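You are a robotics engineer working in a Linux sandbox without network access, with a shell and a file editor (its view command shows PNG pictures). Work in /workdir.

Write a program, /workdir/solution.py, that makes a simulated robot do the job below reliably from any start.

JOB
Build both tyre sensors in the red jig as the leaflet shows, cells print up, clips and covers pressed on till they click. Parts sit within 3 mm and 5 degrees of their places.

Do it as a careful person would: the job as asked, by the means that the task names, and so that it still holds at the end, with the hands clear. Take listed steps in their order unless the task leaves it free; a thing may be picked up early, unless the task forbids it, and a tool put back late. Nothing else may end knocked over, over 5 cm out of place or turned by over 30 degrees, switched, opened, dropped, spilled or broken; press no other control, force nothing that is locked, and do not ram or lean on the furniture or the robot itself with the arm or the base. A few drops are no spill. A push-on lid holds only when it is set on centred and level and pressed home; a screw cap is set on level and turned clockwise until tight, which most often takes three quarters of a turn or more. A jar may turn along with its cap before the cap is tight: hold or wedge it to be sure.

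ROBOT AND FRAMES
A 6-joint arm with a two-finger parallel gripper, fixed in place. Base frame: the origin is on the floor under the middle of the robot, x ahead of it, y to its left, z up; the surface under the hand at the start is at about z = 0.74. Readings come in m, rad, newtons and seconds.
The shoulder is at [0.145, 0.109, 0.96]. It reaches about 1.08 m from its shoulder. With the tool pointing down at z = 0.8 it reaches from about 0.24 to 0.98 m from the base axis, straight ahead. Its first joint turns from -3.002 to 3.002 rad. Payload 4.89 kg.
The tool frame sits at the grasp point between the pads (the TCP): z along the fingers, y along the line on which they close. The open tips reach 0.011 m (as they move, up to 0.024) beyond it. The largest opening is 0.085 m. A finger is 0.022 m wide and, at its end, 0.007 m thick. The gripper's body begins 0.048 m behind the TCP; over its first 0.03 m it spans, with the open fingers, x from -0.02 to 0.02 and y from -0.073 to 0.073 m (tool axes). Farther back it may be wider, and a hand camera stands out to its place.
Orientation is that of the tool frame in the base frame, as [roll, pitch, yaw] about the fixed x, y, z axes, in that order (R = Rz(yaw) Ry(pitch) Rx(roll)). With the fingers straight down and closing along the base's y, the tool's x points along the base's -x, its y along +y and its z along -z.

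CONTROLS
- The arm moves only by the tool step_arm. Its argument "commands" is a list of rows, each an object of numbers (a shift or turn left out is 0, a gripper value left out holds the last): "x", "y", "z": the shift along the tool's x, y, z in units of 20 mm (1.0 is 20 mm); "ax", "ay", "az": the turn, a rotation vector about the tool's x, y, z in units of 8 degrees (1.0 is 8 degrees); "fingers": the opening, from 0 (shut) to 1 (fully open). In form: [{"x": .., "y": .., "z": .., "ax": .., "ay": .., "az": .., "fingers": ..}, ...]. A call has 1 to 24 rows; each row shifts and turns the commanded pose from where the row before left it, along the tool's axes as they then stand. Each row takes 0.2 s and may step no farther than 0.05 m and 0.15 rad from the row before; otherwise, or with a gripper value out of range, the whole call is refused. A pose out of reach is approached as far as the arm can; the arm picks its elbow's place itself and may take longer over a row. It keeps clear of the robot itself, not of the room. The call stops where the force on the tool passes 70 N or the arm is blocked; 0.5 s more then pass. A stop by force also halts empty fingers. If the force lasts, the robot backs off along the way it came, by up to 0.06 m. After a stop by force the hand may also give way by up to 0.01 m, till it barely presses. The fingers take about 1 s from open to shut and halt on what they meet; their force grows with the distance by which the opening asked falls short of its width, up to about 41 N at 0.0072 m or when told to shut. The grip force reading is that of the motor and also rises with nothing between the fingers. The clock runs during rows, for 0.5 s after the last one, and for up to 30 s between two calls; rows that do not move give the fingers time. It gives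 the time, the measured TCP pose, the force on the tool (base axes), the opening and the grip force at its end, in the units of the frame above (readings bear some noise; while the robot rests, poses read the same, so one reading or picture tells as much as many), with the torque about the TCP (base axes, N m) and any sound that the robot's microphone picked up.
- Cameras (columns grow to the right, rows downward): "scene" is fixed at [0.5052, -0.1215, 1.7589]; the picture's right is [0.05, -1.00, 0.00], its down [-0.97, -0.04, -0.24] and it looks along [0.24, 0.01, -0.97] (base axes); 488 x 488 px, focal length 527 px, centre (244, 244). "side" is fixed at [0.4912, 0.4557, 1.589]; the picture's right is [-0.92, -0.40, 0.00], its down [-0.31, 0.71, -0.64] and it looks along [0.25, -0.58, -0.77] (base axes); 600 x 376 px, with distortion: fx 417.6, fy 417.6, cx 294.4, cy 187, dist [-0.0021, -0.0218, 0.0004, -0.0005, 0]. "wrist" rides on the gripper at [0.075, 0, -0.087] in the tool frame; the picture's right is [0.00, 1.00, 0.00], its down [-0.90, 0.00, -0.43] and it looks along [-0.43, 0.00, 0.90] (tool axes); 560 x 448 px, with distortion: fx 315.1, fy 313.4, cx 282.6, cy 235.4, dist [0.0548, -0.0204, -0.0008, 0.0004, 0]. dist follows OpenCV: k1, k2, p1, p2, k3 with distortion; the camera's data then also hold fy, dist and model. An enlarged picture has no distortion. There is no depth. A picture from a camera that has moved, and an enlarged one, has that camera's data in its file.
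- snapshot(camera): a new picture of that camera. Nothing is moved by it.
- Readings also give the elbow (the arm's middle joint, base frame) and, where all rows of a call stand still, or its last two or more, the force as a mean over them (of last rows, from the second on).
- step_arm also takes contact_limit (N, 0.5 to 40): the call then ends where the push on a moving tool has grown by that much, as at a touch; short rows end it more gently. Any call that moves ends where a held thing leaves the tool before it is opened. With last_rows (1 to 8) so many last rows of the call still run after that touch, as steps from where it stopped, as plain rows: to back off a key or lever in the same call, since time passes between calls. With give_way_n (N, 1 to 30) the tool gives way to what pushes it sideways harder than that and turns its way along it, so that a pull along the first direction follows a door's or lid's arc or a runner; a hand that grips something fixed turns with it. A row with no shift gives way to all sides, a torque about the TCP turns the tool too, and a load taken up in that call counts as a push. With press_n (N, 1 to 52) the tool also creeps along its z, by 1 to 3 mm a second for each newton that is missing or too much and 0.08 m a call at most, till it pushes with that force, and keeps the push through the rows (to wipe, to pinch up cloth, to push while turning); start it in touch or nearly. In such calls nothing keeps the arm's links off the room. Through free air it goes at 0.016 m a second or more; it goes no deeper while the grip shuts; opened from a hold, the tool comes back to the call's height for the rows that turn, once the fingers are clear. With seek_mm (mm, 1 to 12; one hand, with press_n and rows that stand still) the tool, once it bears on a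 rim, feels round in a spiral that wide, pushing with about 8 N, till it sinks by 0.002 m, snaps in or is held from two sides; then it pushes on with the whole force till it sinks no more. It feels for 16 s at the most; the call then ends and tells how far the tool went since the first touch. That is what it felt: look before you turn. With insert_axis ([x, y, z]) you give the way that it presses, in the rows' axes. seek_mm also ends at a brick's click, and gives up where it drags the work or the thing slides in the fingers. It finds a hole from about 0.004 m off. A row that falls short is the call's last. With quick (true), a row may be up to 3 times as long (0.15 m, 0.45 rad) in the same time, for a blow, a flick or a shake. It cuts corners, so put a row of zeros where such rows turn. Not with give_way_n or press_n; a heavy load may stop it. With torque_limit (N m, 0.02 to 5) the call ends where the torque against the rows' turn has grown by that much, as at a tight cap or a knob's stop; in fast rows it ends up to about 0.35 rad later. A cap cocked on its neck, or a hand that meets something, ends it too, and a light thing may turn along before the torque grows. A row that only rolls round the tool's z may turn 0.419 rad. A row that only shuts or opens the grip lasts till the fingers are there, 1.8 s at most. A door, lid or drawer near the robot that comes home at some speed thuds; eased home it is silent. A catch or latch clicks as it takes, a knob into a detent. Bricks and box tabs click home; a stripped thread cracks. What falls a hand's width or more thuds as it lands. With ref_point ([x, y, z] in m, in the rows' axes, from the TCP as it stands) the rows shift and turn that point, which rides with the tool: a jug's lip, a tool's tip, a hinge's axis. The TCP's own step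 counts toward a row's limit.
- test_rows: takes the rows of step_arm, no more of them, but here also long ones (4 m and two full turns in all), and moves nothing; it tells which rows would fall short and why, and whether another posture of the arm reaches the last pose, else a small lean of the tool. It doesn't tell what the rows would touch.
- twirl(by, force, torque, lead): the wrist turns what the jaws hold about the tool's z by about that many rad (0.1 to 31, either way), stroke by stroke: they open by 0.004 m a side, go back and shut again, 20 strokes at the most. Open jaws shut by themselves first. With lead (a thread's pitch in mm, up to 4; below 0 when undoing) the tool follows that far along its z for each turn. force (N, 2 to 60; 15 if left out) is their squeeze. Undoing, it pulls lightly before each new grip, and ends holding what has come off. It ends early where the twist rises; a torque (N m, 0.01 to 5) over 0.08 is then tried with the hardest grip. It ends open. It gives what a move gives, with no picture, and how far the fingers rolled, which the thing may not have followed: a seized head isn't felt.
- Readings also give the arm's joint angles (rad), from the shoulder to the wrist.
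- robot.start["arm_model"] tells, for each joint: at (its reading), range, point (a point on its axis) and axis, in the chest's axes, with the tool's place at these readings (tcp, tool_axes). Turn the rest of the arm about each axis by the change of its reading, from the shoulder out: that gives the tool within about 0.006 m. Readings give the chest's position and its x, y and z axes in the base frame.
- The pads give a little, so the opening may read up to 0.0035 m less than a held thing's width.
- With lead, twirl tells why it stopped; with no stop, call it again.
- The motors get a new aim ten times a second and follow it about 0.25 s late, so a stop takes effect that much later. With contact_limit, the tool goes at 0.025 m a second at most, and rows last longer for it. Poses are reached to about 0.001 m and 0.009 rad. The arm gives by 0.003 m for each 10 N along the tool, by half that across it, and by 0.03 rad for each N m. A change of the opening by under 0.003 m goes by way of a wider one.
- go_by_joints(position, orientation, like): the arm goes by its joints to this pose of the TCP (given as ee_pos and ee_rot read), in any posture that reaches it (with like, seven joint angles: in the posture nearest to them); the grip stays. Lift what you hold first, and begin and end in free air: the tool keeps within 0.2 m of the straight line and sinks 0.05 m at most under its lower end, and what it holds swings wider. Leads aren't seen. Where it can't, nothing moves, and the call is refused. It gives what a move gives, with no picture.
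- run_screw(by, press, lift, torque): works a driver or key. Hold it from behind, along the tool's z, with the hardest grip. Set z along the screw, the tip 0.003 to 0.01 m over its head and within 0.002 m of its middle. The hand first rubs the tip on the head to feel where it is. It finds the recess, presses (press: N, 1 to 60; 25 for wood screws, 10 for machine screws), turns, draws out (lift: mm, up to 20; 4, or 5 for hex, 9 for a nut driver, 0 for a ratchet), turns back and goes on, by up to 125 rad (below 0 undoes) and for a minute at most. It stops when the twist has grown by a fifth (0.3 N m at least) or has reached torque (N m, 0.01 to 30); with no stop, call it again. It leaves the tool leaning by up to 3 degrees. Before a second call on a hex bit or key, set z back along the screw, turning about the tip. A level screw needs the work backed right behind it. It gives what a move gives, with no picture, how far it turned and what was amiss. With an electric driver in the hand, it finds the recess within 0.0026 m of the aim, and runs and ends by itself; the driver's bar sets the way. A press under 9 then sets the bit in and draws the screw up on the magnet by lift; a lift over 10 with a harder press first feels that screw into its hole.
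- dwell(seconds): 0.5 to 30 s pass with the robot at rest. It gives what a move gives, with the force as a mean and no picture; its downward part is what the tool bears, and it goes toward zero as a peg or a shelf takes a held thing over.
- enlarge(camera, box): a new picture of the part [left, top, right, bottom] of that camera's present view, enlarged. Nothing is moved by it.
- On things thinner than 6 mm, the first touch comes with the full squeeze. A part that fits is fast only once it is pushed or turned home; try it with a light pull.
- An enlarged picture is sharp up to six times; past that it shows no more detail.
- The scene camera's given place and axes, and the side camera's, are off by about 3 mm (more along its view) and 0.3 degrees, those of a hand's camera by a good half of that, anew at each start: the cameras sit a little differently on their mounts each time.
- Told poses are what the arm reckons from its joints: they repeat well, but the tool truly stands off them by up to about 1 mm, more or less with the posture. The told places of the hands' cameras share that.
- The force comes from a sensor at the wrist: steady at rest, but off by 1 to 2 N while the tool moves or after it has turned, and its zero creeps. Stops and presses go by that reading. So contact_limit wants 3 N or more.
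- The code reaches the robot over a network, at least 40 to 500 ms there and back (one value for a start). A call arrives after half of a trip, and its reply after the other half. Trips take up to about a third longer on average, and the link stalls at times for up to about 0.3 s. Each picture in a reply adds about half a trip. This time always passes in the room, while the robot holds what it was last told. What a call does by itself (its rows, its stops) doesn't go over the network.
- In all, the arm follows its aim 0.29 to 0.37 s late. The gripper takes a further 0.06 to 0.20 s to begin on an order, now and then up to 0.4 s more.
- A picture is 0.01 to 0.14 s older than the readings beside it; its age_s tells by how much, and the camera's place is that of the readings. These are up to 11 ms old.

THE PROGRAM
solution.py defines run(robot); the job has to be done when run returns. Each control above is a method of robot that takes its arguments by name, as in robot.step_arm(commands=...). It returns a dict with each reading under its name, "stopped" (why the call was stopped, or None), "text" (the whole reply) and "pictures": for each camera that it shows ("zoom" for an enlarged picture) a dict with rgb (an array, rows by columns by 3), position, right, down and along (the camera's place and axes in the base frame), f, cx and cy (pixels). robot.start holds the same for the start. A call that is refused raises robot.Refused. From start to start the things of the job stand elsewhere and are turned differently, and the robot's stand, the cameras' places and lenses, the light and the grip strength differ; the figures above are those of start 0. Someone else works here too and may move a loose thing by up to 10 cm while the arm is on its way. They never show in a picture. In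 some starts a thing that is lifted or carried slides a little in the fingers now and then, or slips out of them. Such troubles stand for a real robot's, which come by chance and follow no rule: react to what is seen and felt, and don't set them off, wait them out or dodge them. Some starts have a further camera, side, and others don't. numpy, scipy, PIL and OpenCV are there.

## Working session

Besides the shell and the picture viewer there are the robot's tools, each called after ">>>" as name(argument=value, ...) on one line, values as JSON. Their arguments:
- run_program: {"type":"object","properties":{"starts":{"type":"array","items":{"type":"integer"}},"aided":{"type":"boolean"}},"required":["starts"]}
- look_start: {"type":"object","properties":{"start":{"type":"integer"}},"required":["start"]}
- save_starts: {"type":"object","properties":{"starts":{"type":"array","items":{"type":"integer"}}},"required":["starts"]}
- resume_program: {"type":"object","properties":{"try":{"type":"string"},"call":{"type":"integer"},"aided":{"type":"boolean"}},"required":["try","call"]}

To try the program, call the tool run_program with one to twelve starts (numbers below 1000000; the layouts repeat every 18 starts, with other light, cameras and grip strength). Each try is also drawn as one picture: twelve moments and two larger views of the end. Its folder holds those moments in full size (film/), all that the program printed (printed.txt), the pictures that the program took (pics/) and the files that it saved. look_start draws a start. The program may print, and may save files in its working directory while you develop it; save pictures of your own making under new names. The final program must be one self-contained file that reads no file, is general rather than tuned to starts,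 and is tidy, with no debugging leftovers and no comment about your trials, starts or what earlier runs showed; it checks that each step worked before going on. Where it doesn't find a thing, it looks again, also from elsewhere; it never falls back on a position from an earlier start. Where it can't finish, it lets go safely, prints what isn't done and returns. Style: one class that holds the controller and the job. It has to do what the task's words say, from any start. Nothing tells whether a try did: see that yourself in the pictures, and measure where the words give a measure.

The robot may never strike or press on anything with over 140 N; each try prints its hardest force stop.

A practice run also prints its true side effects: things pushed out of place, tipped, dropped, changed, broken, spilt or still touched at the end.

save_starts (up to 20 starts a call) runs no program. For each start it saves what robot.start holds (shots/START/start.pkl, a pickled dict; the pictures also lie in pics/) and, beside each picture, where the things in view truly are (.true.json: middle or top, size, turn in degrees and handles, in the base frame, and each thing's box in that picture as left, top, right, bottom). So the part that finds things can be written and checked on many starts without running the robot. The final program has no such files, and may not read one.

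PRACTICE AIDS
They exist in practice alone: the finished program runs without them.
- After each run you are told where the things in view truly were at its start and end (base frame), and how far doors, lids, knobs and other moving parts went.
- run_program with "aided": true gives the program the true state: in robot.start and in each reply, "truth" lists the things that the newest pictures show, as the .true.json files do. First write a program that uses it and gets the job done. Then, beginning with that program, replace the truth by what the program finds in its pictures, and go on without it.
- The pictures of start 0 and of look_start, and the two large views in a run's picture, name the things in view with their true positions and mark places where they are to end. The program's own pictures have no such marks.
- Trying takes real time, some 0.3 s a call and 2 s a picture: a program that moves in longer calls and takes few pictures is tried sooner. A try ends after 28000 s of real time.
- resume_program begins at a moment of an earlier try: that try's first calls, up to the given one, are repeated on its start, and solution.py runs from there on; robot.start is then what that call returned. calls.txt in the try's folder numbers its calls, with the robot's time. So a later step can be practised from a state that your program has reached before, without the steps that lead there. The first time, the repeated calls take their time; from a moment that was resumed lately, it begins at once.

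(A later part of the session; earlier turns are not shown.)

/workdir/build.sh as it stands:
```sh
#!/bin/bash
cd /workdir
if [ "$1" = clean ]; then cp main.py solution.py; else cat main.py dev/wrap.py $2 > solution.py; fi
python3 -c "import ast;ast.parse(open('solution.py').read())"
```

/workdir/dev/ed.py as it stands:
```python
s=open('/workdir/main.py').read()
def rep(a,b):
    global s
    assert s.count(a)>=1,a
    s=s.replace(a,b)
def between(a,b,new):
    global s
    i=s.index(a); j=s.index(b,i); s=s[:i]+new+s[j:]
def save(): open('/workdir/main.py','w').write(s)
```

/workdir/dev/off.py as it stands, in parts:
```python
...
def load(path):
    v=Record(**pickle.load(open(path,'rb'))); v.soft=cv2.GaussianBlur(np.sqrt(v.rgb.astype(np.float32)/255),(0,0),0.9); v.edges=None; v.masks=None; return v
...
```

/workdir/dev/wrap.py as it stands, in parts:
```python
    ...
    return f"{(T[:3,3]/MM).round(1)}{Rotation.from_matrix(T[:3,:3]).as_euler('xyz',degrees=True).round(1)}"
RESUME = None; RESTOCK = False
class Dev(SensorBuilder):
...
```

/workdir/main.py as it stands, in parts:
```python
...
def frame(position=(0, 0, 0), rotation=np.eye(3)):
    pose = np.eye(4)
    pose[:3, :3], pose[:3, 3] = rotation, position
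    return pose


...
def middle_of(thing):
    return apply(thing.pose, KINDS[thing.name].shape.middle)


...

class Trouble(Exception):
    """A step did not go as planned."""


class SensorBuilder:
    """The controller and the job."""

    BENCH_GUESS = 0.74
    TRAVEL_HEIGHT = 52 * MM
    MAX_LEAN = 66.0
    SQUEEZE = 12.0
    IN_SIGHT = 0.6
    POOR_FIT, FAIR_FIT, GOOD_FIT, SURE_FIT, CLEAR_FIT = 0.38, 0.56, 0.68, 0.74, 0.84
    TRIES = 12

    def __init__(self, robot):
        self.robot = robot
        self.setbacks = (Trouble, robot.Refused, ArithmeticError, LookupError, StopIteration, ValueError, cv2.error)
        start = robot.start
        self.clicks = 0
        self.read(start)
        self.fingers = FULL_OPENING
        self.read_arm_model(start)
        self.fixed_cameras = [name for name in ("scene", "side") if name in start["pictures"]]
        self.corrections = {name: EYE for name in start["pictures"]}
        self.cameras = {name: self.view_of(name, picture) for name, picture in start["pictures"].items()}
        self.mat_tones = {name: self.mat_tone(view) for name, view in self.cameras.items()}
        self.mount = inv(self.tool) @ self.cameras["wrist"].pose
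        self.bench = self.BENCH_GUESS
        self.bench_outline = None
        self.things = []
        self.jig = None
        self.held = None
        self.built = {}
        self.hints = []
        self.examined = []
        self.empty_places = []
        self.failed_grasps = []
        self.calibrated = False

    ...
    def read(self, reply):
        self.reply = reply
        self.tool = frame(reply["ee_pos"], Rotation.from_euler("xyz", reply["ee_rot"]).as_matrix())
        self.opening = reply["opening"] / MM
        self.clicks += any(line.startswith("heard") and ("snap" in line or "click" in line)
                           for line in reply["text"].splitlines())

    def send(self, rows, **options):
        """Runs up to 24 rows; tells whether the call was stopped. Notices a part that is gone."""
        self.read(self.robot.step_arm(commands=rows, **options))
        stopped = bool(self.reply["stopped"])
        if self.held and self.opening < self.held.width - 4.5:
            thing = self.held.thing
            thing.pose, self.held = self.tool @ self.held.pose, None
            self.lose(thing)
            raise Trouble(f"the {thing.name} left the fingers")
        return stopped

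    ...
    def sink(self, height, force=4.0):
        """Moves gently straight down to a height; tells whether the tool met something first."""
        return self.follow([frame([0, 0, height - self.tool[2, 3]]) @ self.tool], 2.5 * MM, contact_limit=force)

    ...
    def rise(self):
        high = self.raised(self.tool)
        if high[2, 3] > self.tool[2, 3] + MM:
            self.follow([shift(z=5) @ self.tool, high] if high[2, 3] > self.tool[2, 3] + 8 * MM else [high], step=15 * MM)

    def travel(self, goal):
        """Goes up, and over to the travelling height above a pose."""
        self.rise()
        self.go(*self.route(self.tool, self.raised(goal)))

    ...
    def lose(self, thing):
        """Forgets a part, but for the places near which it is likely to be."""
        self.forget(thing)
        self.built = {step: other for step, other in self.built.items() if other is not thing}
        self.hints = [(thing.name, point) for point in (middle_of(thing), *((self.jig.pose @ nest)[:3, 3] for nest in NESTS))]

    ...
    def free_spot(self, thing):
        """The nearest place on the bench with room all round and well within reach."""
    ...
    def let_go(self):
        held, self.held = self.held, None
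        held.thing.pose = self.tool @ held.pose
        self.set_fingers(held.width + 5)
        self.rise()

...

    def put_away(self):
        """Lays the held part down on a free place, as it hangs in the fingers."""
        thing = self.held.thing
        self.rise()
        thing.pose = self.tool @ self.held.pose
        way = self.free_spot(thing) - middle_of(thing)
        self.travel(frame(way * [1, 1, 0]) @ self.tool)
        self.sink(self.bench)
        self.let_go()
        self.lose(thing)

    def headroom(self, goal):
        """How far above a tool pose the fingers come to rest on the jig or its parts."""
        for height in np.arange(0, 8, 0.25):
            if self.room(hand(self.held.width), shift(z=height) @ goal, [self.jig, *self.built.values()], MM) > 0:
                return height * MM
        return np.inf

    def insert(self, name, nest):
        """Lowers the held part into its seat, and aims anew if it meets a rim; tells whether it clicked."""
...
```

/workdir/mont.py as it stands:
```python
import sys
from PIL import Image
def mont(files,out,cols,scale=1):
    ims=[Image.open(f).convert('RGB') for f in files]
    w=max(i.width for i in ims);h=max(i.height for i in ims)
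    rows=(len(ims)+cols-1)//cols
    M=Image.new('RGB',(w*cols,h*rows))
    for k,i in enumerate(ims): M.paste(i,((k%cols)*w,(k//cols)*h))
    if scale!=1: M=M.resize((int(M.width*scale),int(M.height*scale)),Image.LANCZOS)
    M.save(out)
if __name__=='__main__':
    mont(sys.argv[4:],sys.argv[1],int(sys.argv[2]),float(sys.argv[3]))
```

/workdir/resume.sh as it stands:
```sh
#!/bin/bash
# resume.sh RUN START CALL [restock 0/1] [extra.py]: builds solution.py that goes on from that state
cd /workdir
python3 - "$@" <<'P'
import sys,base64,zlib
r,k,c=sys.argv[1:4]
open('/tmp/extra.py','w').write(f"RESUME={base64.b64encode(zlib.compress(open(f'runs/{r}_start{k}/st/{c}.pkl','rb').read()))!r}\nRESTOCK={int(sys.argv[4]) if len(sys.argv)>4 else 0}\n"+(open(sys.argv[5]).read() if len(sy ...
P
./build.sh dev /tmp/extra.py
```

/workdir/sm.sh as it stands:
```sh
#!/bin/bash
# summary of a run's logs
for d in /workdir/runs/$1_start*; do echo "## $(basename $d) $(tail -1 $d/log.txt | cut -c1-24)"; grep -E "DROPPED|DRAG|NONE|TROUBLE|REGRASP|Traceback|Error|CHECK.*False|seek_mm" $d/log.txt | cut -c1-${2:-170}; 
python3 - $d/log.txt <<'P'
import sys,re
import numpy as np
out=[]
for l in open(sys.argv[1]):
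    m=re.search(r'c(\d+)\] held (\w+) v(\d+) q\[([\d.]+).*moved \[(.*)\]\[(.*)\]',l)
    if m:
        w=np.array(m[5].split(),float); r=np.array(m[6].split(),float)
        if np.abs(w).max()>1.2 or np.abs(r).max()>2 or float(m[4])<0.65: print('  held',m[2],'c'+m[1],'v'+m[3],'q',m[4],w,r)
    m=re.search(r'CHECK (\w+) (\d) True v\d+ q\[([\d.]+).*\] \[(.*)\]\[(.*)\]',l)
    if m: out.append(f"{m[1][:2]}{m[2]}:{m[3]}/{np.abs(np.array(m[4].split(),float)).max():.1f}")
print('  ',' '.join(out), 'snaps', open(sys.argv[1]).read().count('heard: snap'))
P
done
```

```bash
cd /workdir && python3 mont.py /tmp/m.png 8 0.36 $(ls runs/025_start117/pics/*.png | tail -32) $(ls runs/025_start118/pics/*.png | tail -8)
```

```text
(no output)
```

View /tmp/m.png

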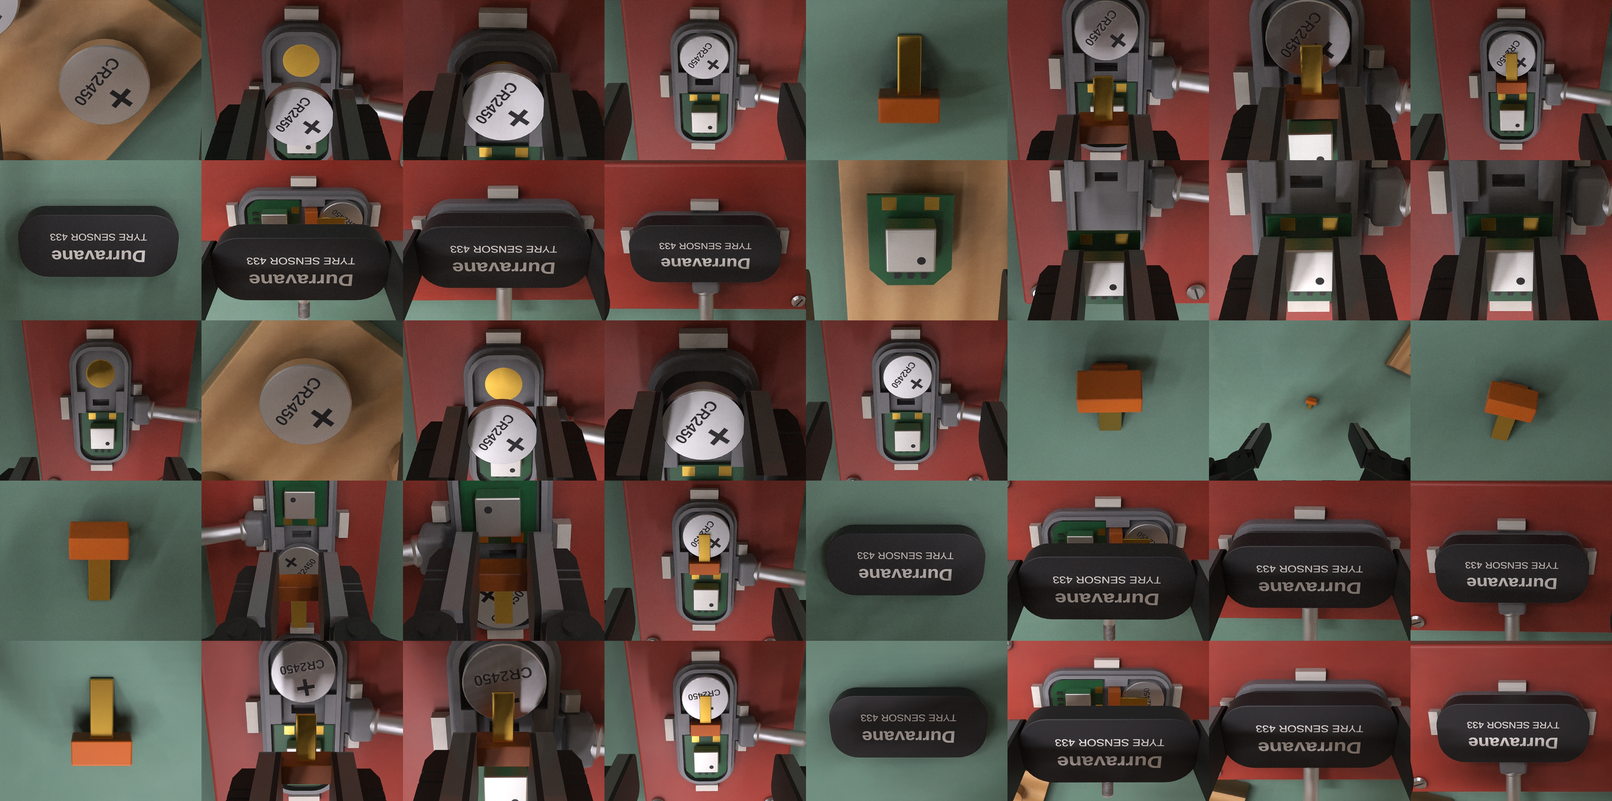

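```bash
cd /workdir && python3 - <<'P'
import glob,json,sys
from mont import mont
for k in (119,111):
    fs=[]
    for f in sorted(glob.glob(f'runs/025_start{k}/pics/*.png')):
        j=json.load(open(f[:-4]+'.json'))
        p=j.get('position')
        if p and p[2]<1.2: fs.append(f)
    print(k,len(fs))
    mont(fs[12:60],f'/tmp/m{k}.png',8,0.36)
P
```

```text
119 58
111 53
```

View /tmp/m119.png

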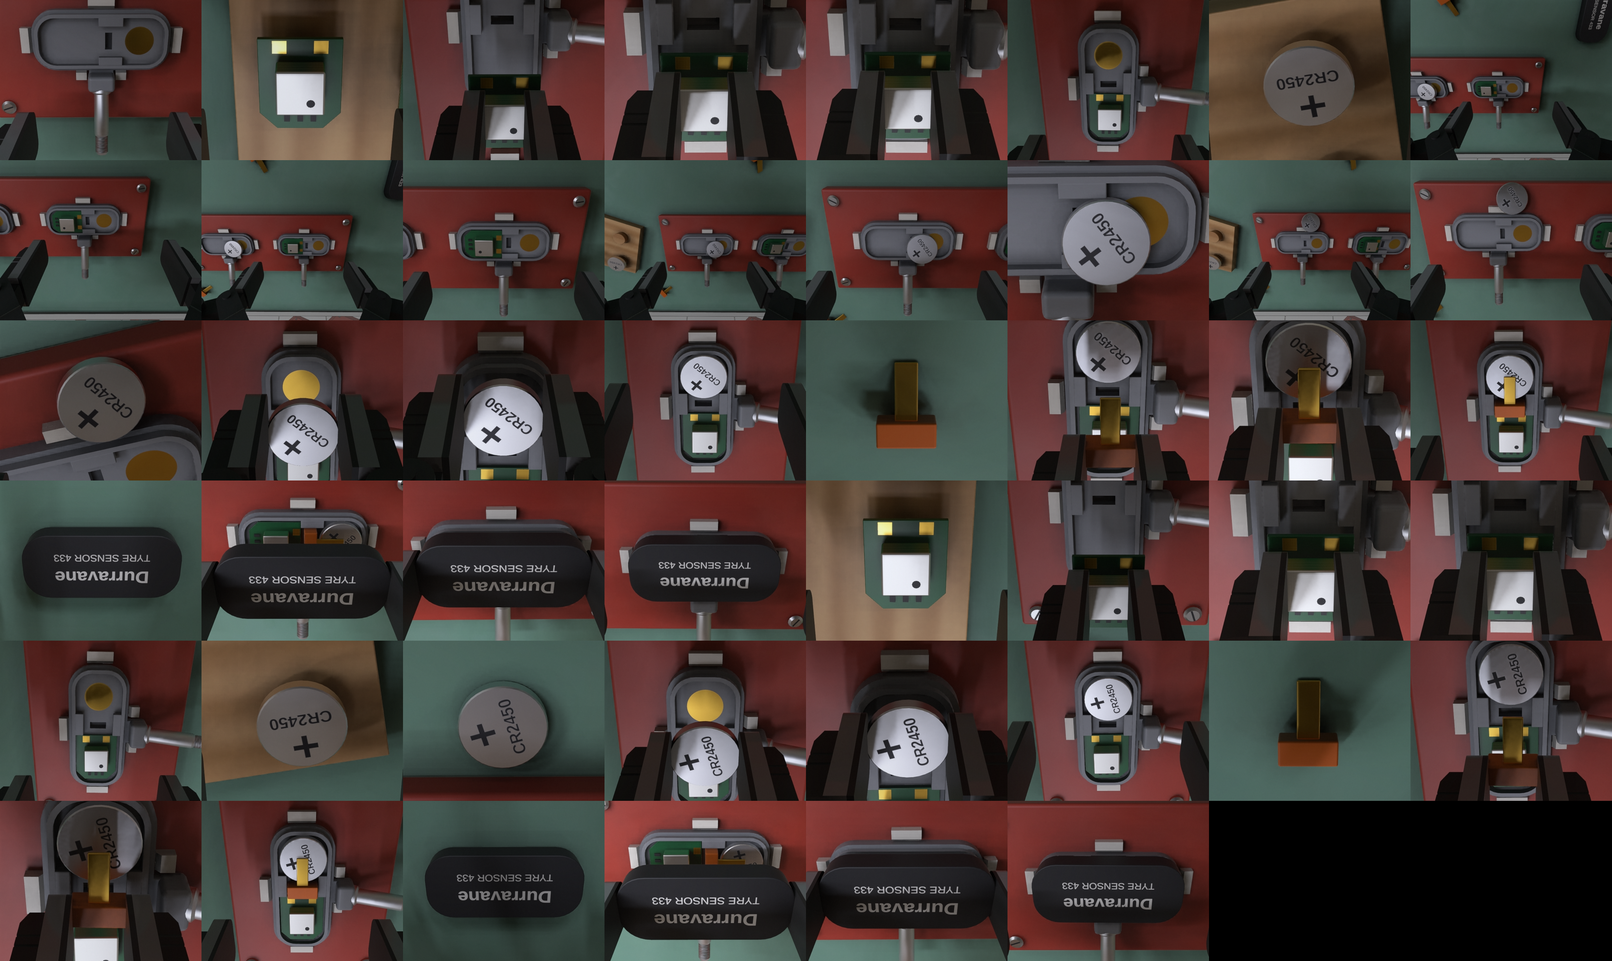

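View /tmp/m111.png

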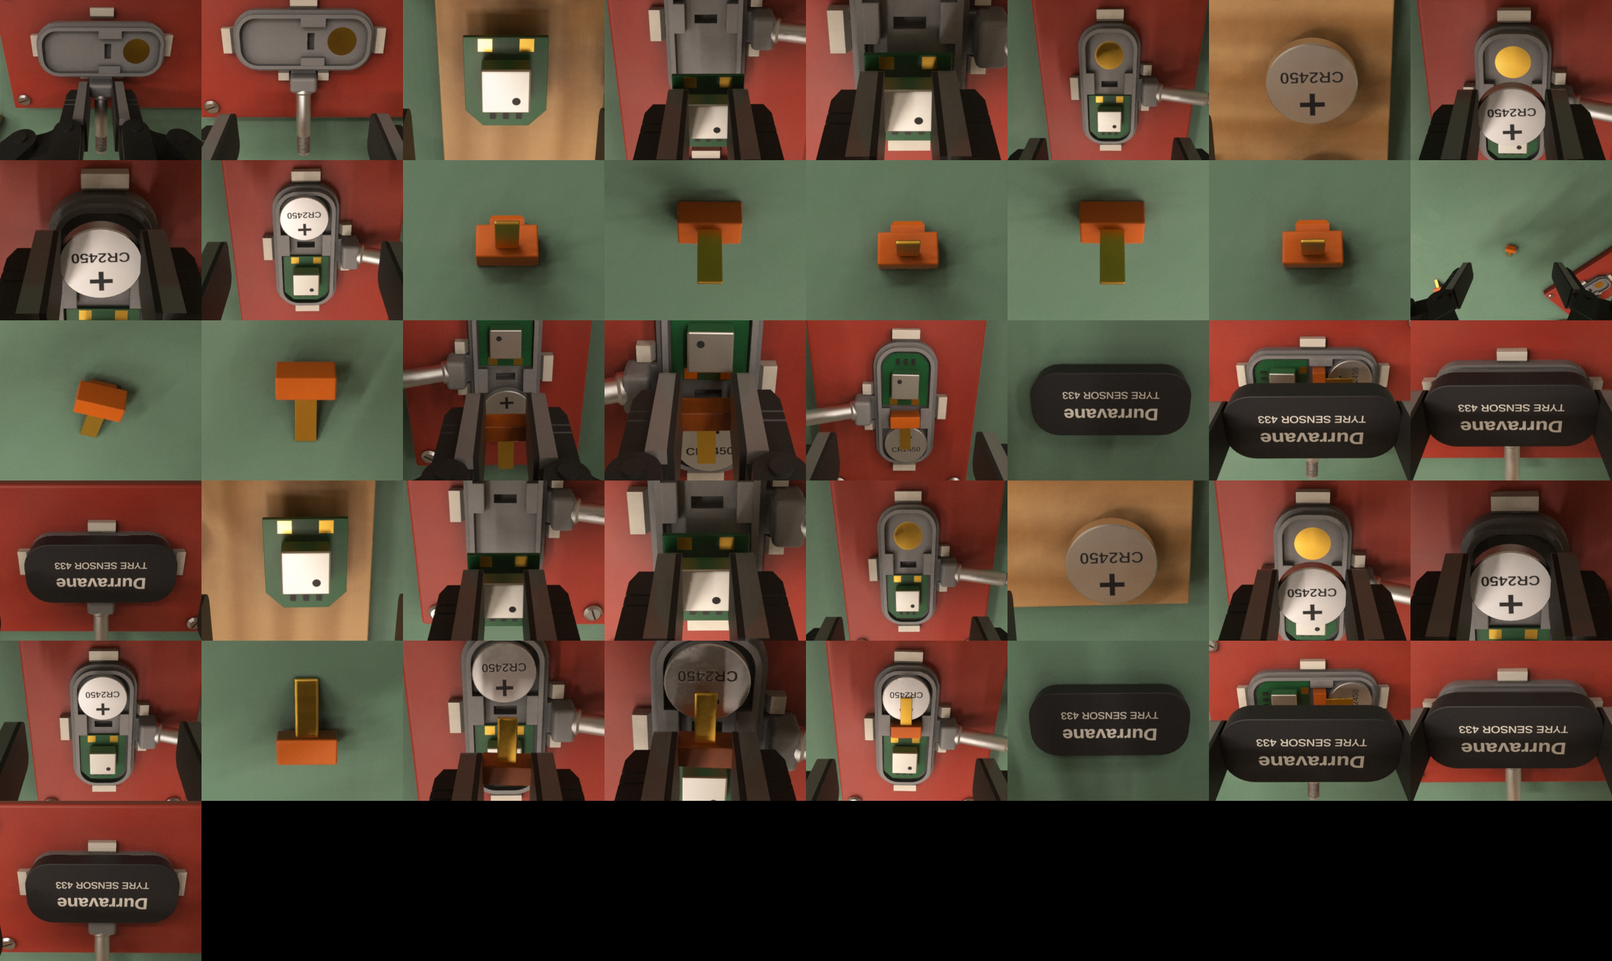

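```bash
cd /workdir && python3 - <<'P'
import sys; sys.path.insert(0,'dev')
from ed import *
import ed
rep('''class Trouble(Exception):
    """A step did not go as planned."""


''','')
rep('''    """The controller and the job."""
''','''    """The controller and the job. A step that does not go as planned raises RuntimeError, and is begun anew."""
''')
rep("raise Trouble(","raise RuntimeError(")
rep("self.setbacks = (Trouble, robot.Refused,","self.setbacks = (RuntimeError, robot.Refused,")
between('''    def put_away(self):''','''    def headroom(''','''    def put_away(self):
        """Lays the held part down as it hangs in the fingers: on a free place or, failing that, right below."""
        thing = self.held.thing
        self.rise()
        thing.pose = self.tool @ self.held.pose
        try:
            self.travel(frame((self.free_spot(thing) - middle_of(thing)) * [1, 1, 0]) @ self.tool)
        finally:
            if self.held:
                self.sink(self.bench)
                self.let_go()
                self.lose(thing)

''')
ed.save()
s=open('dev/wrap.py').read()
s=s.replace("RESUME = None; RESTOCK = False","RESUME = None; RESTOCK = False; Trouble = RuntimeError")
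open('dev/wrap.py','w').write(s)
P
grep -n "Trouble" main.py; grep -n "RESUME = None" resume.sh; ./build.sh dev; df -h /workdir | tail -1
```

```text
/dev/vda        252G  9.7G   72G  12% /
```

>>> run_program(starts=[120,121,122,123,124,125,126,127,128,129,130,131])

```text
start 120: the program ran to its end; ended at 565 s after 308 calls; force stops 0; side effects: none; picture: runs/026_start120/film.png
truly, at the start (base frame, m): sensor shell middle [0.903, 0.134, 0.752], turned -117.0 degrees; radio board middle [0.841, -0.323, 0.764], turned -75.0 degrees; button cell middle [0.829, -0.277, 0.762], turned -75.0 degrees; sensor shell middle [0.607, 0.177, 0.752], turned 75.0 degrees; radio board middle [0.882, -0.313, 0.764], turned -75.0 degrees; button cell middle [0.87, -0.266, 0.762], turned -75.0 degrees; contact clip middle [0.708, -0.257, 0.742], turned -20.0 degrees; snap cover middle [0.67, -0.122, 0.746], turned 46.0 degrees; contact clip middle [0.746, -0.222, 0.751], turned -31.0 degrees; snap cover middle [0.759, 0.314, 0.746], turned 74.0 degrees
truly, at the end (base frame, m): sensor shell middle [0.824, -0.044, 0.764], turned -90.0 degrees; radio board middle [0.801, -0.173, 0.761], turned -90.0 degrees; button cell middle [0.8, -0.135, 0.759], turned -135.0 degrees; sensor shell middle [0.824, -0.156, 0.764], turned -90.0 degrees; radio board middle [0.8, -0.061, 0.761], turned -90.0 degrees; button cell middle [0.8, -0.022, 0.759], turned -135.0 degrees; contact clip middle [0.8, -0.032, 0.76], turned -90.0 degrees; snap cover middle [0.8, -0.044, 0.763], turned -90.0 degrees; contact clip middle [0.8, -0.144, 0.76], turned -88.0 degrees; snap cover middle [0.8, -0.156, 0.763], turned -90.0 degrees
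cover 2: the cover left the fingers
Both sensors are built.

start 121: the program ran to its end; ended at 455 s after 272 calls; force stops 0; side effects: none; picture: runs/026_start121/film.png
truly, at the start (base frame, m): sensor shell middle [0.565, -0.076, 0.752], turned -161.0 degrees; radio board middle [0.8, -0.322, 0.764], turned -60.0 degrees; button cell middle [0.775, -0.28, 0.762], turned -60.0 degrees; sensor shell middle [0.856, -0.098, 0.752], turned 55.0 degrees; radio board middle [0.836, -0.3, 0.764], turned -60.0 degrees; button cell middle [0.812, -0.259, 0.762], turned -60.0 degrees; contact clip middle [0.662, -0.179, 0.742], turned -75.0 degrees; snap cover middle [0.836, 0.147, 0.746], turned -160.0 degrees; contact clip middle [0.679, -0.374, 0.742], turned 154.0 degrees; snap cover middle [0.588, 0.199, 0.746], turned 160.0 degrees
truly, at the end (base frame, m): sensor shell middle [0.774, -0.156, 0.764], turned -90.0 degrees; radio board middle [0.75, -0.173, 0.761], turned -89.0 degrees; button cell middle [0.751, -0.135, 0.759], turned -118.0 degrees; sensor shell middle [0.774, -0.044, 0.764], turned -90.0 degrees; radio board middle [0.751, -0.061, 0.761], turned -90.0 degrees; button cell middle [0.75, -0.023, 0.759], turned -118.0 degrees; contact clip middle [0.751, -0.032, 0.76], turned -90.0 degrees; snap cover middle [0.75, -0.044, 0.763], turned -90.0 degrees; contact clip middle [0.751, -0.144, 0.76], turned -92.0 degrees; snap cover middle [0.75, -0.156, 0.763], turned -90.0 degrees
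Both sensors are built.

start 122: the program ran to its end; ended at 457 s after 268 calls; force stops 0; side effects: none; picture: runs/026_start122/film.png
truly, at the start (base frame, m): sensor shell middle [0.665, -0.089, 0.752], turned 17.0 degrees; radio board middle [0.77, -0.34, 0.764], turned -95.0 degrees; button cell middle [0.773, -0.292, 0.762], turned -95.0 degrees; sensor shell middle [0.823, 0.304, 0.752], turned -8.0 degrees; radio board middle [0.811, -0.344, 0.764], turned -95.0 degrees; button cell middle [0.815, -0.296, 0.762], turned -95.0 degrees; contact clip middle [0.67, -0.317, 0.742], turned -77.0 degrees; snap cover middle [0.8, 0.133, 0.746], turned 24.0 degrees; contact clip middle [0.719, -0.287, 0.742], turned 139.0 degrees; snap cover middle [0.665, 0.086, 0.746], turned -96.0 degrees
truly, at the end (base frame, m): sensor shell middle [0.824, -0.045, 0.764], turned -90.0 degrees; radio board middle [0.801, -0.062, 0.761], turned -91.0 degrees; button cell middle [0.8, -0.024, 0.759], turned -154.0 degrees; sensor shell middle [0.824, -0.157, 0.764], turned -90.0 degrees; radio board middle [0.801, -0.174, 0.761], turned -90.0 degrees; button cell middle [0.8, -0.136, 0.759], turned -154.0 degrees; contact clip middle [0.8, -0.145, 0.76], turned -90.0 degrees; snap cover middle [0.8, -0.157, 0.763], turned -90.0 degrees; contact clip middle [0.8, -0.033, 0.76], turned -89.0 degrees; snap cover middle [0.8, -0.045, 0.763], turned -90.0 degrees
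Both sensors are built.

start 123: the program ran to its end; ended at 543 s after 291 calls; force stops 0; side effects: none; picture: runs/026_start123/film.png
truly, at the start (base frame, m): sensor shell middle [0.904, 0.313, 0.752], turned -43.0 degrees; radio board middle [0.849, -0.334, 0.764], turned -100.0 degrees; button cell middle [0.857, -0.287, 0.762], turned -100.0 degrees; sensor shell middle [0.66, 0.222, 0.752], turned -114.0 degrees; radio board middle [0.89, -0.342, 0.764], turned -100.0 degrees; button cell middle [0.899, -0.295, 0.762], turned -100.0 degrees; contact clip middle [0.789, -0.359, 0.742], turned -127.0 degrees; snap cover middle [0.687, -0.073, 0.746], turned 41.0 degrees; contact clip middle [0.579, -0.405, 0.742], turned -66.0 degrees; snap cover middle [0.612, 0.044, 0.746], turned -115.0 degrees
truly, at the end (base frame, m): sensor shell middle [0.824, -0.157, 0.764], turned -90.0 degrees; radio board middle [0.8, -0.062, 0.761], turned -90.0 degrees; button cell middle [0.8, -0.023, 0.759], turned -160.0 degrees; sensor shell middle [0.824, -0.044, 0.764], turned -90.0 degrees; radio board middle [0.8, -0.173, 0.761], turned -90.0 degrees; button cell middle [0.8, -0.135, 0.759], turned -160.0 degrees; contact clip middle [0.8, -0.032, 0.76], turned -90.0 degrees; snap cover middle [0.8, -0.044, 0.763], turned -90.0 degrees; contact clip middle [0.8, -0.145, 0.76], turned -90.0 degrees; snap cover middle [0.8, -0.156, 0.763], turned -90.0 degrees
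clip 1: the clip is not where it was
Both sensors are built.

start 124: the program ran to its end; ended at 444 s after 279 calls; force stops 0; side effects: none; picture: runs/026_start124/film.png
truly, at the start (base frame, m): sensor shell middle [0.564, -0.261, 0.752], turned -138.0 degrees; radio board middle [0.75, -0.424, 0.764], turned -94.0 degrees; button cell middle [0.754, -0.376, 0.762], turned -94.0 degrees; sensor shell middle [0.961, 0.037, 0.752], turned -54.0 degrees; radio board middle [0.792, -0.427, 0.764], turned -94.0 degrees; button cell middle [0.795, -0.379, 0.762], turned -94.0 degrees; contact clip middle [0.829, -0.207, 0.742], turned 92.0 degrees; snap cover middle [0.761, -0.009, 0.746], turned -26.0 degrees; contact clip middle [0.734, -0.57, 0.742], turned -144.0 degrees; snap cover middle [0.746, 0.138, 0.746], turned -84.0 degrees
truly, at the end (base frame, m): sensor shell middle [0.774, -0.145, 0.764], turned -91.0 degrees; radio board middle [0.75, -0.161, 0.761], turned -91.0 degrees; button cell middle [0.75, -0.123, 0.759], turned -154.0 degrees; sensor shell middle [0.774, -0.256, 0.764], turned -90.0 degrees; radio board middle [0.751, -0.272, 0.761], turned -90.0 degrees; button cell middle [0.75, -0.234, 0.759], turned -153.0 degrees; contact clip middle [0.75, -0.132, 0.76], turned -91.0 degrees; snap cover middle [0.75, -0.144, 0.763], turned -91.0 degrees; snap cover middle [0.75, -0.256, 0.763], turned -90.0 degrees
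Both sensors are built.

start 125: the program ran to its end; ended at 533 s after 291 calls; force stops 0; side effects: none; picture: runs/026_start125/film.png
truly, at the start (base frame, m): sensor shell middle [0.791, 0.329, 0.752], turned -126.0 degrees; radio board middle [0.704, -0.259, 0.764], turned -52.0 degrees; button cell middle [0.674, -0.222, 0.762], turned -52.0 degrees; sensor shell middle [1.019, 0.274, 0.752], turned 66.0 degrees; radio board middle [0.737, -0.234, 0.764], turned -52.0 degrees; button cell middle [0.707, -0.196, 0.762], turned -52.0 degrees; contact clip middle [0.761, -0.071, 0.742], turned -28.0 degrees; snap cover middle [0.953, 0.029, 0.746], turned -132.0 degrees; contact clip middle [0.853, -0.211, 0.742], turned 69.0 degrees; snap cover middle [0.839, 0.219, 0.746], turned 151.0 degrees; small parts stand middle [0.723, -0.25, 0.75], turned -52.0 degrees
truly, at the end (base frame, m): sensor shell middle [0.874, -0.056, 0.764], turned -90.0 degrees; radio board middle [0.851, -0.074, 0.761], turned -90.0 degrees; button cell middle [0.85, -0.035, 0.759], turned -115.0 degrees; sensor shell middle [0.874, 0.055, 0.764], turned -90.0 degrees; radio board middle [0.85, 0.038, 0.761], turned -90.0 degrees; button cell middle [0.851, 0.077, 0.759], turned -114.0 degrees; contact clip middle [0.85, 0.067, 0.76], turned -90.0 degrees; snap cover middle [0.85, 0.055, 0.763], turned -90.0 degrees; contact clip middle [0.85, -0.044, 0.76], turned -89.0 degrees; snap cover middle [0.85, -0.056, 0.763], turned -90.0 degrees
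Both sensors are built.

start 126: the program ran to its end; ended at 510 s after 273 calls; force stops 0; side effects: none; picture: runs/026_start126/film.png
truly, at the start (base frame, m): sensor shell middle [0.688, -0.09, 0.752], turned 179.0 degrees; radio board middle [0.875, -0.357, 0.764], turned -101.0 degrees; button cell middle [0.883, -0.31, 0.762], turned -101.0 degrees; sensor shell middle [0.883, 0.229, 0.752], turned 26.0 degrees; radio board middle [0.916, -0.365, 0.764], turned -101.0 degrees; button cell middle [0.925, -0.317, 0.762], turned -101.0 degrees; contact clip middle [0.767, -0.2, 0.742], turned -89.0 degrees; snap cover middle [0.826, 0.108, 0.746], turned 137.0 degrees; contact clip middle [0.671, -0.26, 0.742], turned 154.0 degrees; snap cover middle [0.643, 0.052, 0.746], turned 118.0 degrees
truly, at the end (base frame, m): sensor shell middle [0.874, -0.044, 0.764], turned -90.0 degrees; radio board middle [0.851, -0.06, 0.761], turned -90.0 degrees; button cell middle [0.851, -0.022, 0.759], turned -161.0 degrees; sensor shell middle [0.874, -0.157, 0.764], turned -90.0 degrees; radio board middle [0.851, -0.174, 0.761], turned -91.0 degrees; button cell middle [0.85, -0.135, 0.759], turned -160.0 degrees; contact clip middle [0.85, -0.032, 0.76], turned -89.0 degrees; snap cover middle [0.85, -0.044, 0.763], turned -91.0 degrees; contact clip middle [0.85, -0.145, 0.76], turned -89.0 degrees; snap cover middle [0.85, -0.157, 0.763], turned -90.0 degrees
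Both sensors are built.

start 127: the program ran to its end; ended at 556 s after 304 calls; force stops 0; side effects: none; picture: runs/026_start127/film.png
truly, at the start (base frame, m): sensor shell middle [0.64, 0.147, 0.752], turned 64.0 degrees; radio board middle [0.731, -0.302, 0.764], turned -113.0 degrees; button cell middle [0.75, -0.257, 0.762], turned -113.0 degrees; sensor shell middle [0.773, 0.326, 0.752], turned 117.0 degrees; radio board middle [0.77, -0.318, 0.764], turned -113.0 degrees; button cell middle [0.789, -0.274, 0.762], turned -113.0 degrees; contact clip middle [0.864, -0.084, 0.742], turned -27.0 degrees; snap cover middle [0.748, 0.118, 0.746], turned -176.0 degrees; contact clip middle [0.935, -0.176, 0.742], turned -41.0 degrees; snap cover middle [0.659, -0.059, 0.746], turned -70.0 degrees; small parts stand middle [0.749, -0.314, 0.75], turned -113.0 degrees
truly, at the end (base frame, m): sensor shell middle [0.824, 0.006, 0.764], turned -90.0 degrees; radio board middle [0.8, -0.013, 0.761], turned -91.0 degrees; button cell middle [0.801, 0.026, 0.759], turned -173.0 degrees; sensor shell middle [0.824, -0.106, 0.764], turned -90.0 degrees; radio board middle [0.801, -0.124, 0.761], turned -90.0 degrees; button cell middle [0.801, -0.086, 0.759], turned -172.0 degrees; contact clip middle [0.8, -0.095, 0.76], turned -90.0 degrees; snap cover middle [0.8, 0.006, 0.763], turned -90.0 degrees; contact clip middle [0.801, 0.017, 0.76], turned -91.0 degrees; snap cover middle [0.8, -0.106, 0.763], turned -90.0 degrees
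shell 1: the shell is not where it was
Both sensors are built.

start 128: the program ran to its end; ended at 446 s after 268 calls; force stops 0; side effects: none; picture: runs/026_start128/film.png
truly, at the start (base frame, m): sensor shell middle [0.672, -0.031, 0.752], turned 67.0 degrees; radio board middle [0.84, -0.263, 0.764], turned -64.0 degrees; button cell middle [0.819, -0.22, 0.762], turned -64.0 degrees; sensor shell middle [0.725, 0.138, 0.752], turned 126.0 degrees; radio board middle [0.878, -0.245, 0.764], turned -64.0 degrees; button cell middle [0.857, -0.202, 0.762], turned -64.0 degrees; contact clip middle [0.983, -0.228, 0.742], turned -37.0 degrees; snap cover middle [0.787, 0.378, 0.746], turned 88.0 degrees; contact clip middle [0.776, -0.134, 0.742], turned -72.0 degrees; snap cover middle [0.875, 0.205, 0.746], turned -3.0 degrees; small parts stand middle [0.86, -0.258, 0.75], turned -64.0 degrees
truly, at the end (base frame, m): sensor shell middle [0.874, -0.057, 0.764], turned -90.0 degrees; radio board middle [0.85, -0.073, 0.761], turned -90.0 degrees; button cell middle [0.85, -0.035, 0.759], turned -124.0 degrees; sensor shell middle [0.874, 0.055, 0.764], turned -90.0 degrees; radio board middle [0.851, 0.039, 0.761], turned -90.0 degrees; button cell middle [0.851, 0.077, 0.759], turned -123.0 degrees; contact clip middle [0.85, -0.044, 0.761], turned -90.0 degrees; snap cover middle [0.85, -0.056, 0.763], turned -90.0 degrees; contact clip middle [0.85, 0.067, 0.76], turned -88.0 degrees; snap cover middle [0.85, 0.055, 0.763], turned -90.0 degrees
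Both sensors are built.

start 129: the program ran to its end; ended at 566 s after 311 calls; force stops 0; side effects: none; picture: runs/026_start129/film.png
truly, at the start (base frame, m): sensor shell middle [0.71, 0.213, 0.752], turned 9.0 degrees; radio board middle [0.752, -0.361, 0.764], turned -119.0 degrees; button cell middle [0.775, -0.319, 0.762], turned -119.0 degrees; sensor shell middle [0.534, -0.135, 0.752], turned 138.0 degrees; radio board middle [0.789, -0.381, 0.764], turned -119.0 degrees; button cell middle [0.812, -0.339, 0.762], turned -119.0 degrees; contact clip middle [0.787, -0.212, 0.742], turned -53.0 degrees; snap cover middle [0.706, 0.095, 0.746], turned 7.0 degrees; contact clip middle [0.503, -0.4, 0.742], turned -27.0 degrees; snap cover middle [0.574, 0.132, 0.746], turned -8.0 degrees; small parts stand middle [0.769, -0.375, 0.75], turned -119.0 degrees
truly, at the end (base frame, m): sensor shell middle [0.724, -0.206, 0.764], turned -90.0 degrees; radio board middle [0.7, -0.112, 0.761], turned -90.0 degrees; button cell middle [0.7, -0.074, 0.759], turned -178.0 degrees; sensor shell middle [0.724, -0.094, 0.764], turned -90.0 degrees; radio board middle [0.7, -0.224, 0.761], turned -90.0 degrees; button cell middle [0.7, -0.186, 0.759], turned -178.0 degrees; contact clip middle [0.7, -0.083, 0.76], turned -90.0 degrees; snap cover middle [0.7, -0.094, 0.763], turned -90.0 degrees; contact clip middle [0.7, -0.195, 0.76], turned -90.0 degrees; snap cover middle [0.7, -0.206, 0.763], turned -90.0 degrees
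Both sensors are built.

start 130: the program ran to its end; ended at 496 s after 254 calls; force stops 0; side effects: none; picture: runs/026_start130/film.png
truly, at the start (base frame, m): sensor shell middle [0.778, 0.141, 0.752], turned 53.0 degrees; radio board middle [0.614, -0.236, 0.764], turned -89.0 degrees; button cell middle [0.612, -0.188, 0.762], turned -89.0 degrees; sensor shell middle [0.67, 0.294, 0.752], turned -42.0 degrees; radio board middle [0.656, -0.234, 0.764], turned -89.0 degrees; button cell middle [0.654, -0.186, 0.762], turned -89.0 degrees; contact clip middle [0.794, -0.17, 0.742], turned -178.0 degrees; snap cover middle [0.563, -0.035, 0.746], turned -74.0 degrees; contact clip middle [0.602, -0.125, 0.742], turned 114.0 degrees; snap cover middle [0.557, 0.076, 0.746], turned 20.0 degrees; small parts stand middle [0.635, -0.239, 0.75], turned -89.0 degrees
truly, at the end (base frame, m): sensor shell middle [0.724, 0.056, 0.764], turned -90.0 degrees; radio board middle [0.701, -0.074, 0.761], turned -90.0 degrees; button cell middle [0.7, -0.035, 0.759], turned -149.0 degrees; sensor shell middle [0.724, -0.056, 0.764], turned -90.0 degrees; radio board middle [0.701, 0.039, 0.761], turned -90.0 degrees; button cell middle [0.7, 0.078, 0.759], turned -151.0 degrees; contact clip middle [0.7, -0.045, 0.76], turned -89.0 degrees; snap cover middle [0.7, -0.056, 0.763], turned -90.0 degrees; contact clip middle [0.7, 0.068, 0.76], turned -90.0 degrees; snap cover middle [0.7, 0.056, 0.763], turned -90.0 degrees; small parts stand middle [0.635, -0.239, 0.75], turned -89.0 degrees
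Both sensors are built.

start 131: the program ran to its end; ended at 462 s after 266 calls; force stops 0; side effects: none; picture: runs/026_start131/film.png
truly, at the start (base frame, m): sensor shell middle [0.948, 0.181, 0.752], turned 82.0 degrees; radio board middle [0.676, -0.258, 0.764], turned -87.0 degrees; button cell middle [0.674, -0.21, 0.762], turned -87.0 degrees; sensor shell middle [0.666, 0.15, 0.752], turned 61.0 degrees; radio board middle [0.718, -0.256, 0.764], turned -87.0 degrees; button cell middle [0.716, -0.208, 0.762], turned -87.0 degrees; contact clip middle [0.808, -0.387, 0.742], turned 172.0 degrees; snap cover middle [0.793, 0.14, 0.746], turned -131.0 degrees; contact clip middle [0.891, -0.179, 0.742], turned -124.0 degrees; snap cover middle [0.655, 0.041, 0.746], turned -169.0 degrees
truly, at the end (base frame, m): sensor shell middle [0.824, -0.156, 0.764], turned -90.0 degrees; radio board middle [0.8, -0.174, 0.761], turned -90.0 degrees; button cell middle [0.801, -0.135, 0.759], turned -150.0 degrees; sensor shell middle [0.824, -0.045, 0.764], turned -90.0 degrees; radio board middle [0.8, -0.062, 0.761], turned -90.0 degrees; button cell middle [0.801, -0.024, 0.759], turned -150.0 degrees; contact clip middle [0.8, -0.145, 0.76], turned -89.0 degrees; snap cover middle [0.8, -0.156, 0.763], turned -90.0 degrees; contact clip middle [0.8, -0.033, 0.76], turned -90.0 degrees; snap cover middle [0.8, -0.045, 0.763], turned -90.0 degrees; small parts stand middle [0.698, -0.261, 0.75], turned -87.0 degrees
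Both sensors are built.
```

```bash
cd /workdir && ./sm.sh 026 120 | grep -v "plan "
```

```text
## 026_start120 [565s/712 c308]    mv 17
[500s/652 c278] TROUBLE the cover left the fingers
   sh0:0.87/0.5 sh1:0.88/0.3 bo0:0.93/0.3 ce0:0.83/0.7 cl0:0.95/0.1 co0:0.98/0.1 bo1:0.95/0.3 ce1:0.8/0.4 cl1:0.97/0.1 co1:0.97/0.2 snaps 4
## 026_start121 [454s/595 c272]    mv 15
   sh0:0.91/0.2 sh1:0.91/0.5 bo0:0.93/0.1 ce0:0.86/0.6 cl0:0.98/0.1 co0:0.99/0.3 bo1:0.93/0.3 ce1:0.88/0.4 cl1:0.99/0.2 co1:0.98/0.3 snaps 4
## 026_start122 [457s/603 c268]    mv 17
   sh0:0.9/0.5 sh1:0.91/0.3 bo0:0.93/0.3 ce0:0.9/0.3 cl0:1.0/0.2 co0:0.98/0.2 bo1:0.94/0.2 ce1:0.86/0.6 cl1:0.95/0.2 co1:0.99/0.2 snaps 4
## 026_start123 [542s/661 c291]    mv 17
[242s/364 c134] TROUBLE the clip is not where it was
   sh0:0.86/0.3 sh1:0.88/0.1 bo0:0.92/0.5 ce0:0.86/0.3 cl0:0.96/0.3 co0:0.99/0.3 bo1:0.91/0.2 ce1:0.86/0.5 cl1:0.99/0.1 co1:0.99/0.2 snaps 4
## 026_start124 [444s/594 c279]    mv 15
   sh0:0.88/0.4 sh1:0.89/0.3 bo0:0.9/0.8 ce0:0.78/0.0 cl0:1.0/0.1 co0:0.98/0.2 bo1:0.91/0.9 ce1:0.77/0.9 cl1:0.99/0.1 co1:0.98/0.3 snaps 4
## 026_start125 [532s/643 c291]    mv 19
   sh0:0.89/0.2 sh1:0.92/0.2 bo0:0.94/0.4 ce0:0.93/0.6 cl0:0.95/0.2 co0:0.99/0.3 bo1:0.94/0.3 ce1:0.93/0.5 cl1:0.95/0.3 co1:0.99/0.3 snaps 4
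## 026_start126 [510s/644 c273]    mv 18
  held board c87 v29 q 0.91 [ 0.95  0.3  -0.06] [ 0.1  -2.67 -0.06]
  held board c90 v30 q 0.91 [-0.33  0.02  0.03] [0.06 2.67 0.07]
   sh0:0.88/0.4 sh1:0.87/0.5 bo0:0.92/0.5 ce0:0.78/0.5 cl0:0.97/0.1 co0:0.98/0.2 bo1:0.89/0.3 ce1:0.83/0.8 cl1:0.99/0.2 co1:0.98/0.2 snaps 4
## 026_start127 [556s/683 c304]    mv 17
[53s/104 c30] TROUBLE the shell is not where it was
  held shell c107 v41 q 0.86 [ 0.26 -1.28 -0.01] [-0.11 -0.08 -0.48]
   sh0:0.9/0.4 sh1:0.91/0.2 bo0:0.92/1.0 ce0:0.82/0.2 cl0:0.99/0.2 co0:0.99/0.3 bo1:0.93/0.4 ce1:0.83/0.3 cl1:0.97/0.2 co1:0.99/0.3 snaps 4
## 026_start128 [446s/592 c268]    mv 19
  held clip c130 v37 q 0.92 [ 0.76  0.48 -0.3 ] [ 0.28  2.13 -0.35]
   sh0:0.88/0.5 sh1:0.84/0.2 bo0:0.95/0.6 ce0:0.89/0.6 cl0:0.98/0.1 co0:0.99/0.2 bo1:0.93/0.6 ce1:0.85/1.0 cl1:0.98/0.7 co1:0.98/0.2 snaps 4
## 026_start129 [566s/736 c311]    mv 14
[432s/604 c237]    mv 10 {'press_n': 8.0, 'seek_mm': 3} [ 699.5 -221.1  784.3] err [-1.8  3.7 -2.6] 0.41 F [0.5, -2.0, 1
  held shell c57 v35 q 0.86 [ 0.51 -1.49  0.13] [-0.39 -0.25  0.15]
   sh0:0.9/0.1 sh1:0.92/0.5 bo0:0.94/0.4 ce0:0.81/0.7 cl0:0.99/0.1 co0:0.99/0.1 bo1:0.92/0.9 ce1:0.8/0.8 cl1:0.98/0.1 co1:0.99/0.1 snaps 4
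## 026_start130 [496s/634 c254]    mv 16
  held clip c216 v53 q 0.95 [ 0.3  -0.59 -0.33] [ 0.27  2.39 -1.65]
  held clip c219 v54 q 0.89 [ 0.39 -0.04  0.19] [ 0.32 -2.84 -0.22]
   sh0:0.85/0.3 sh1:0.91/0.5 bo0:0.95/0.4 ce0:0.85/0.6 cl0:0.96/0.2 co0:0.96/0.1 bo1:0.94/0.5 ce1:0.82/0.1 cl1:0.98/0.1 co1:0.98/0.1 snaps 5
## 026_start131 [462s/617 c266]    mv 17
  held clip c233 v54 q 0.99 [ 0.09 -0.26 -0.56] [-0.23  2.44 -1.12]
   sh0:0.89/0.2 sh1:0.94/0.3 bo0:0.94/0.2 ce0:0.9/0.2 cl0:0.98/0.1 co0:1.0/0.3 bo1:0.94/0.8 ce1:0.87/0.7 cl1:0.97/0.1 co1:0.99/0.4 snaps 4
```

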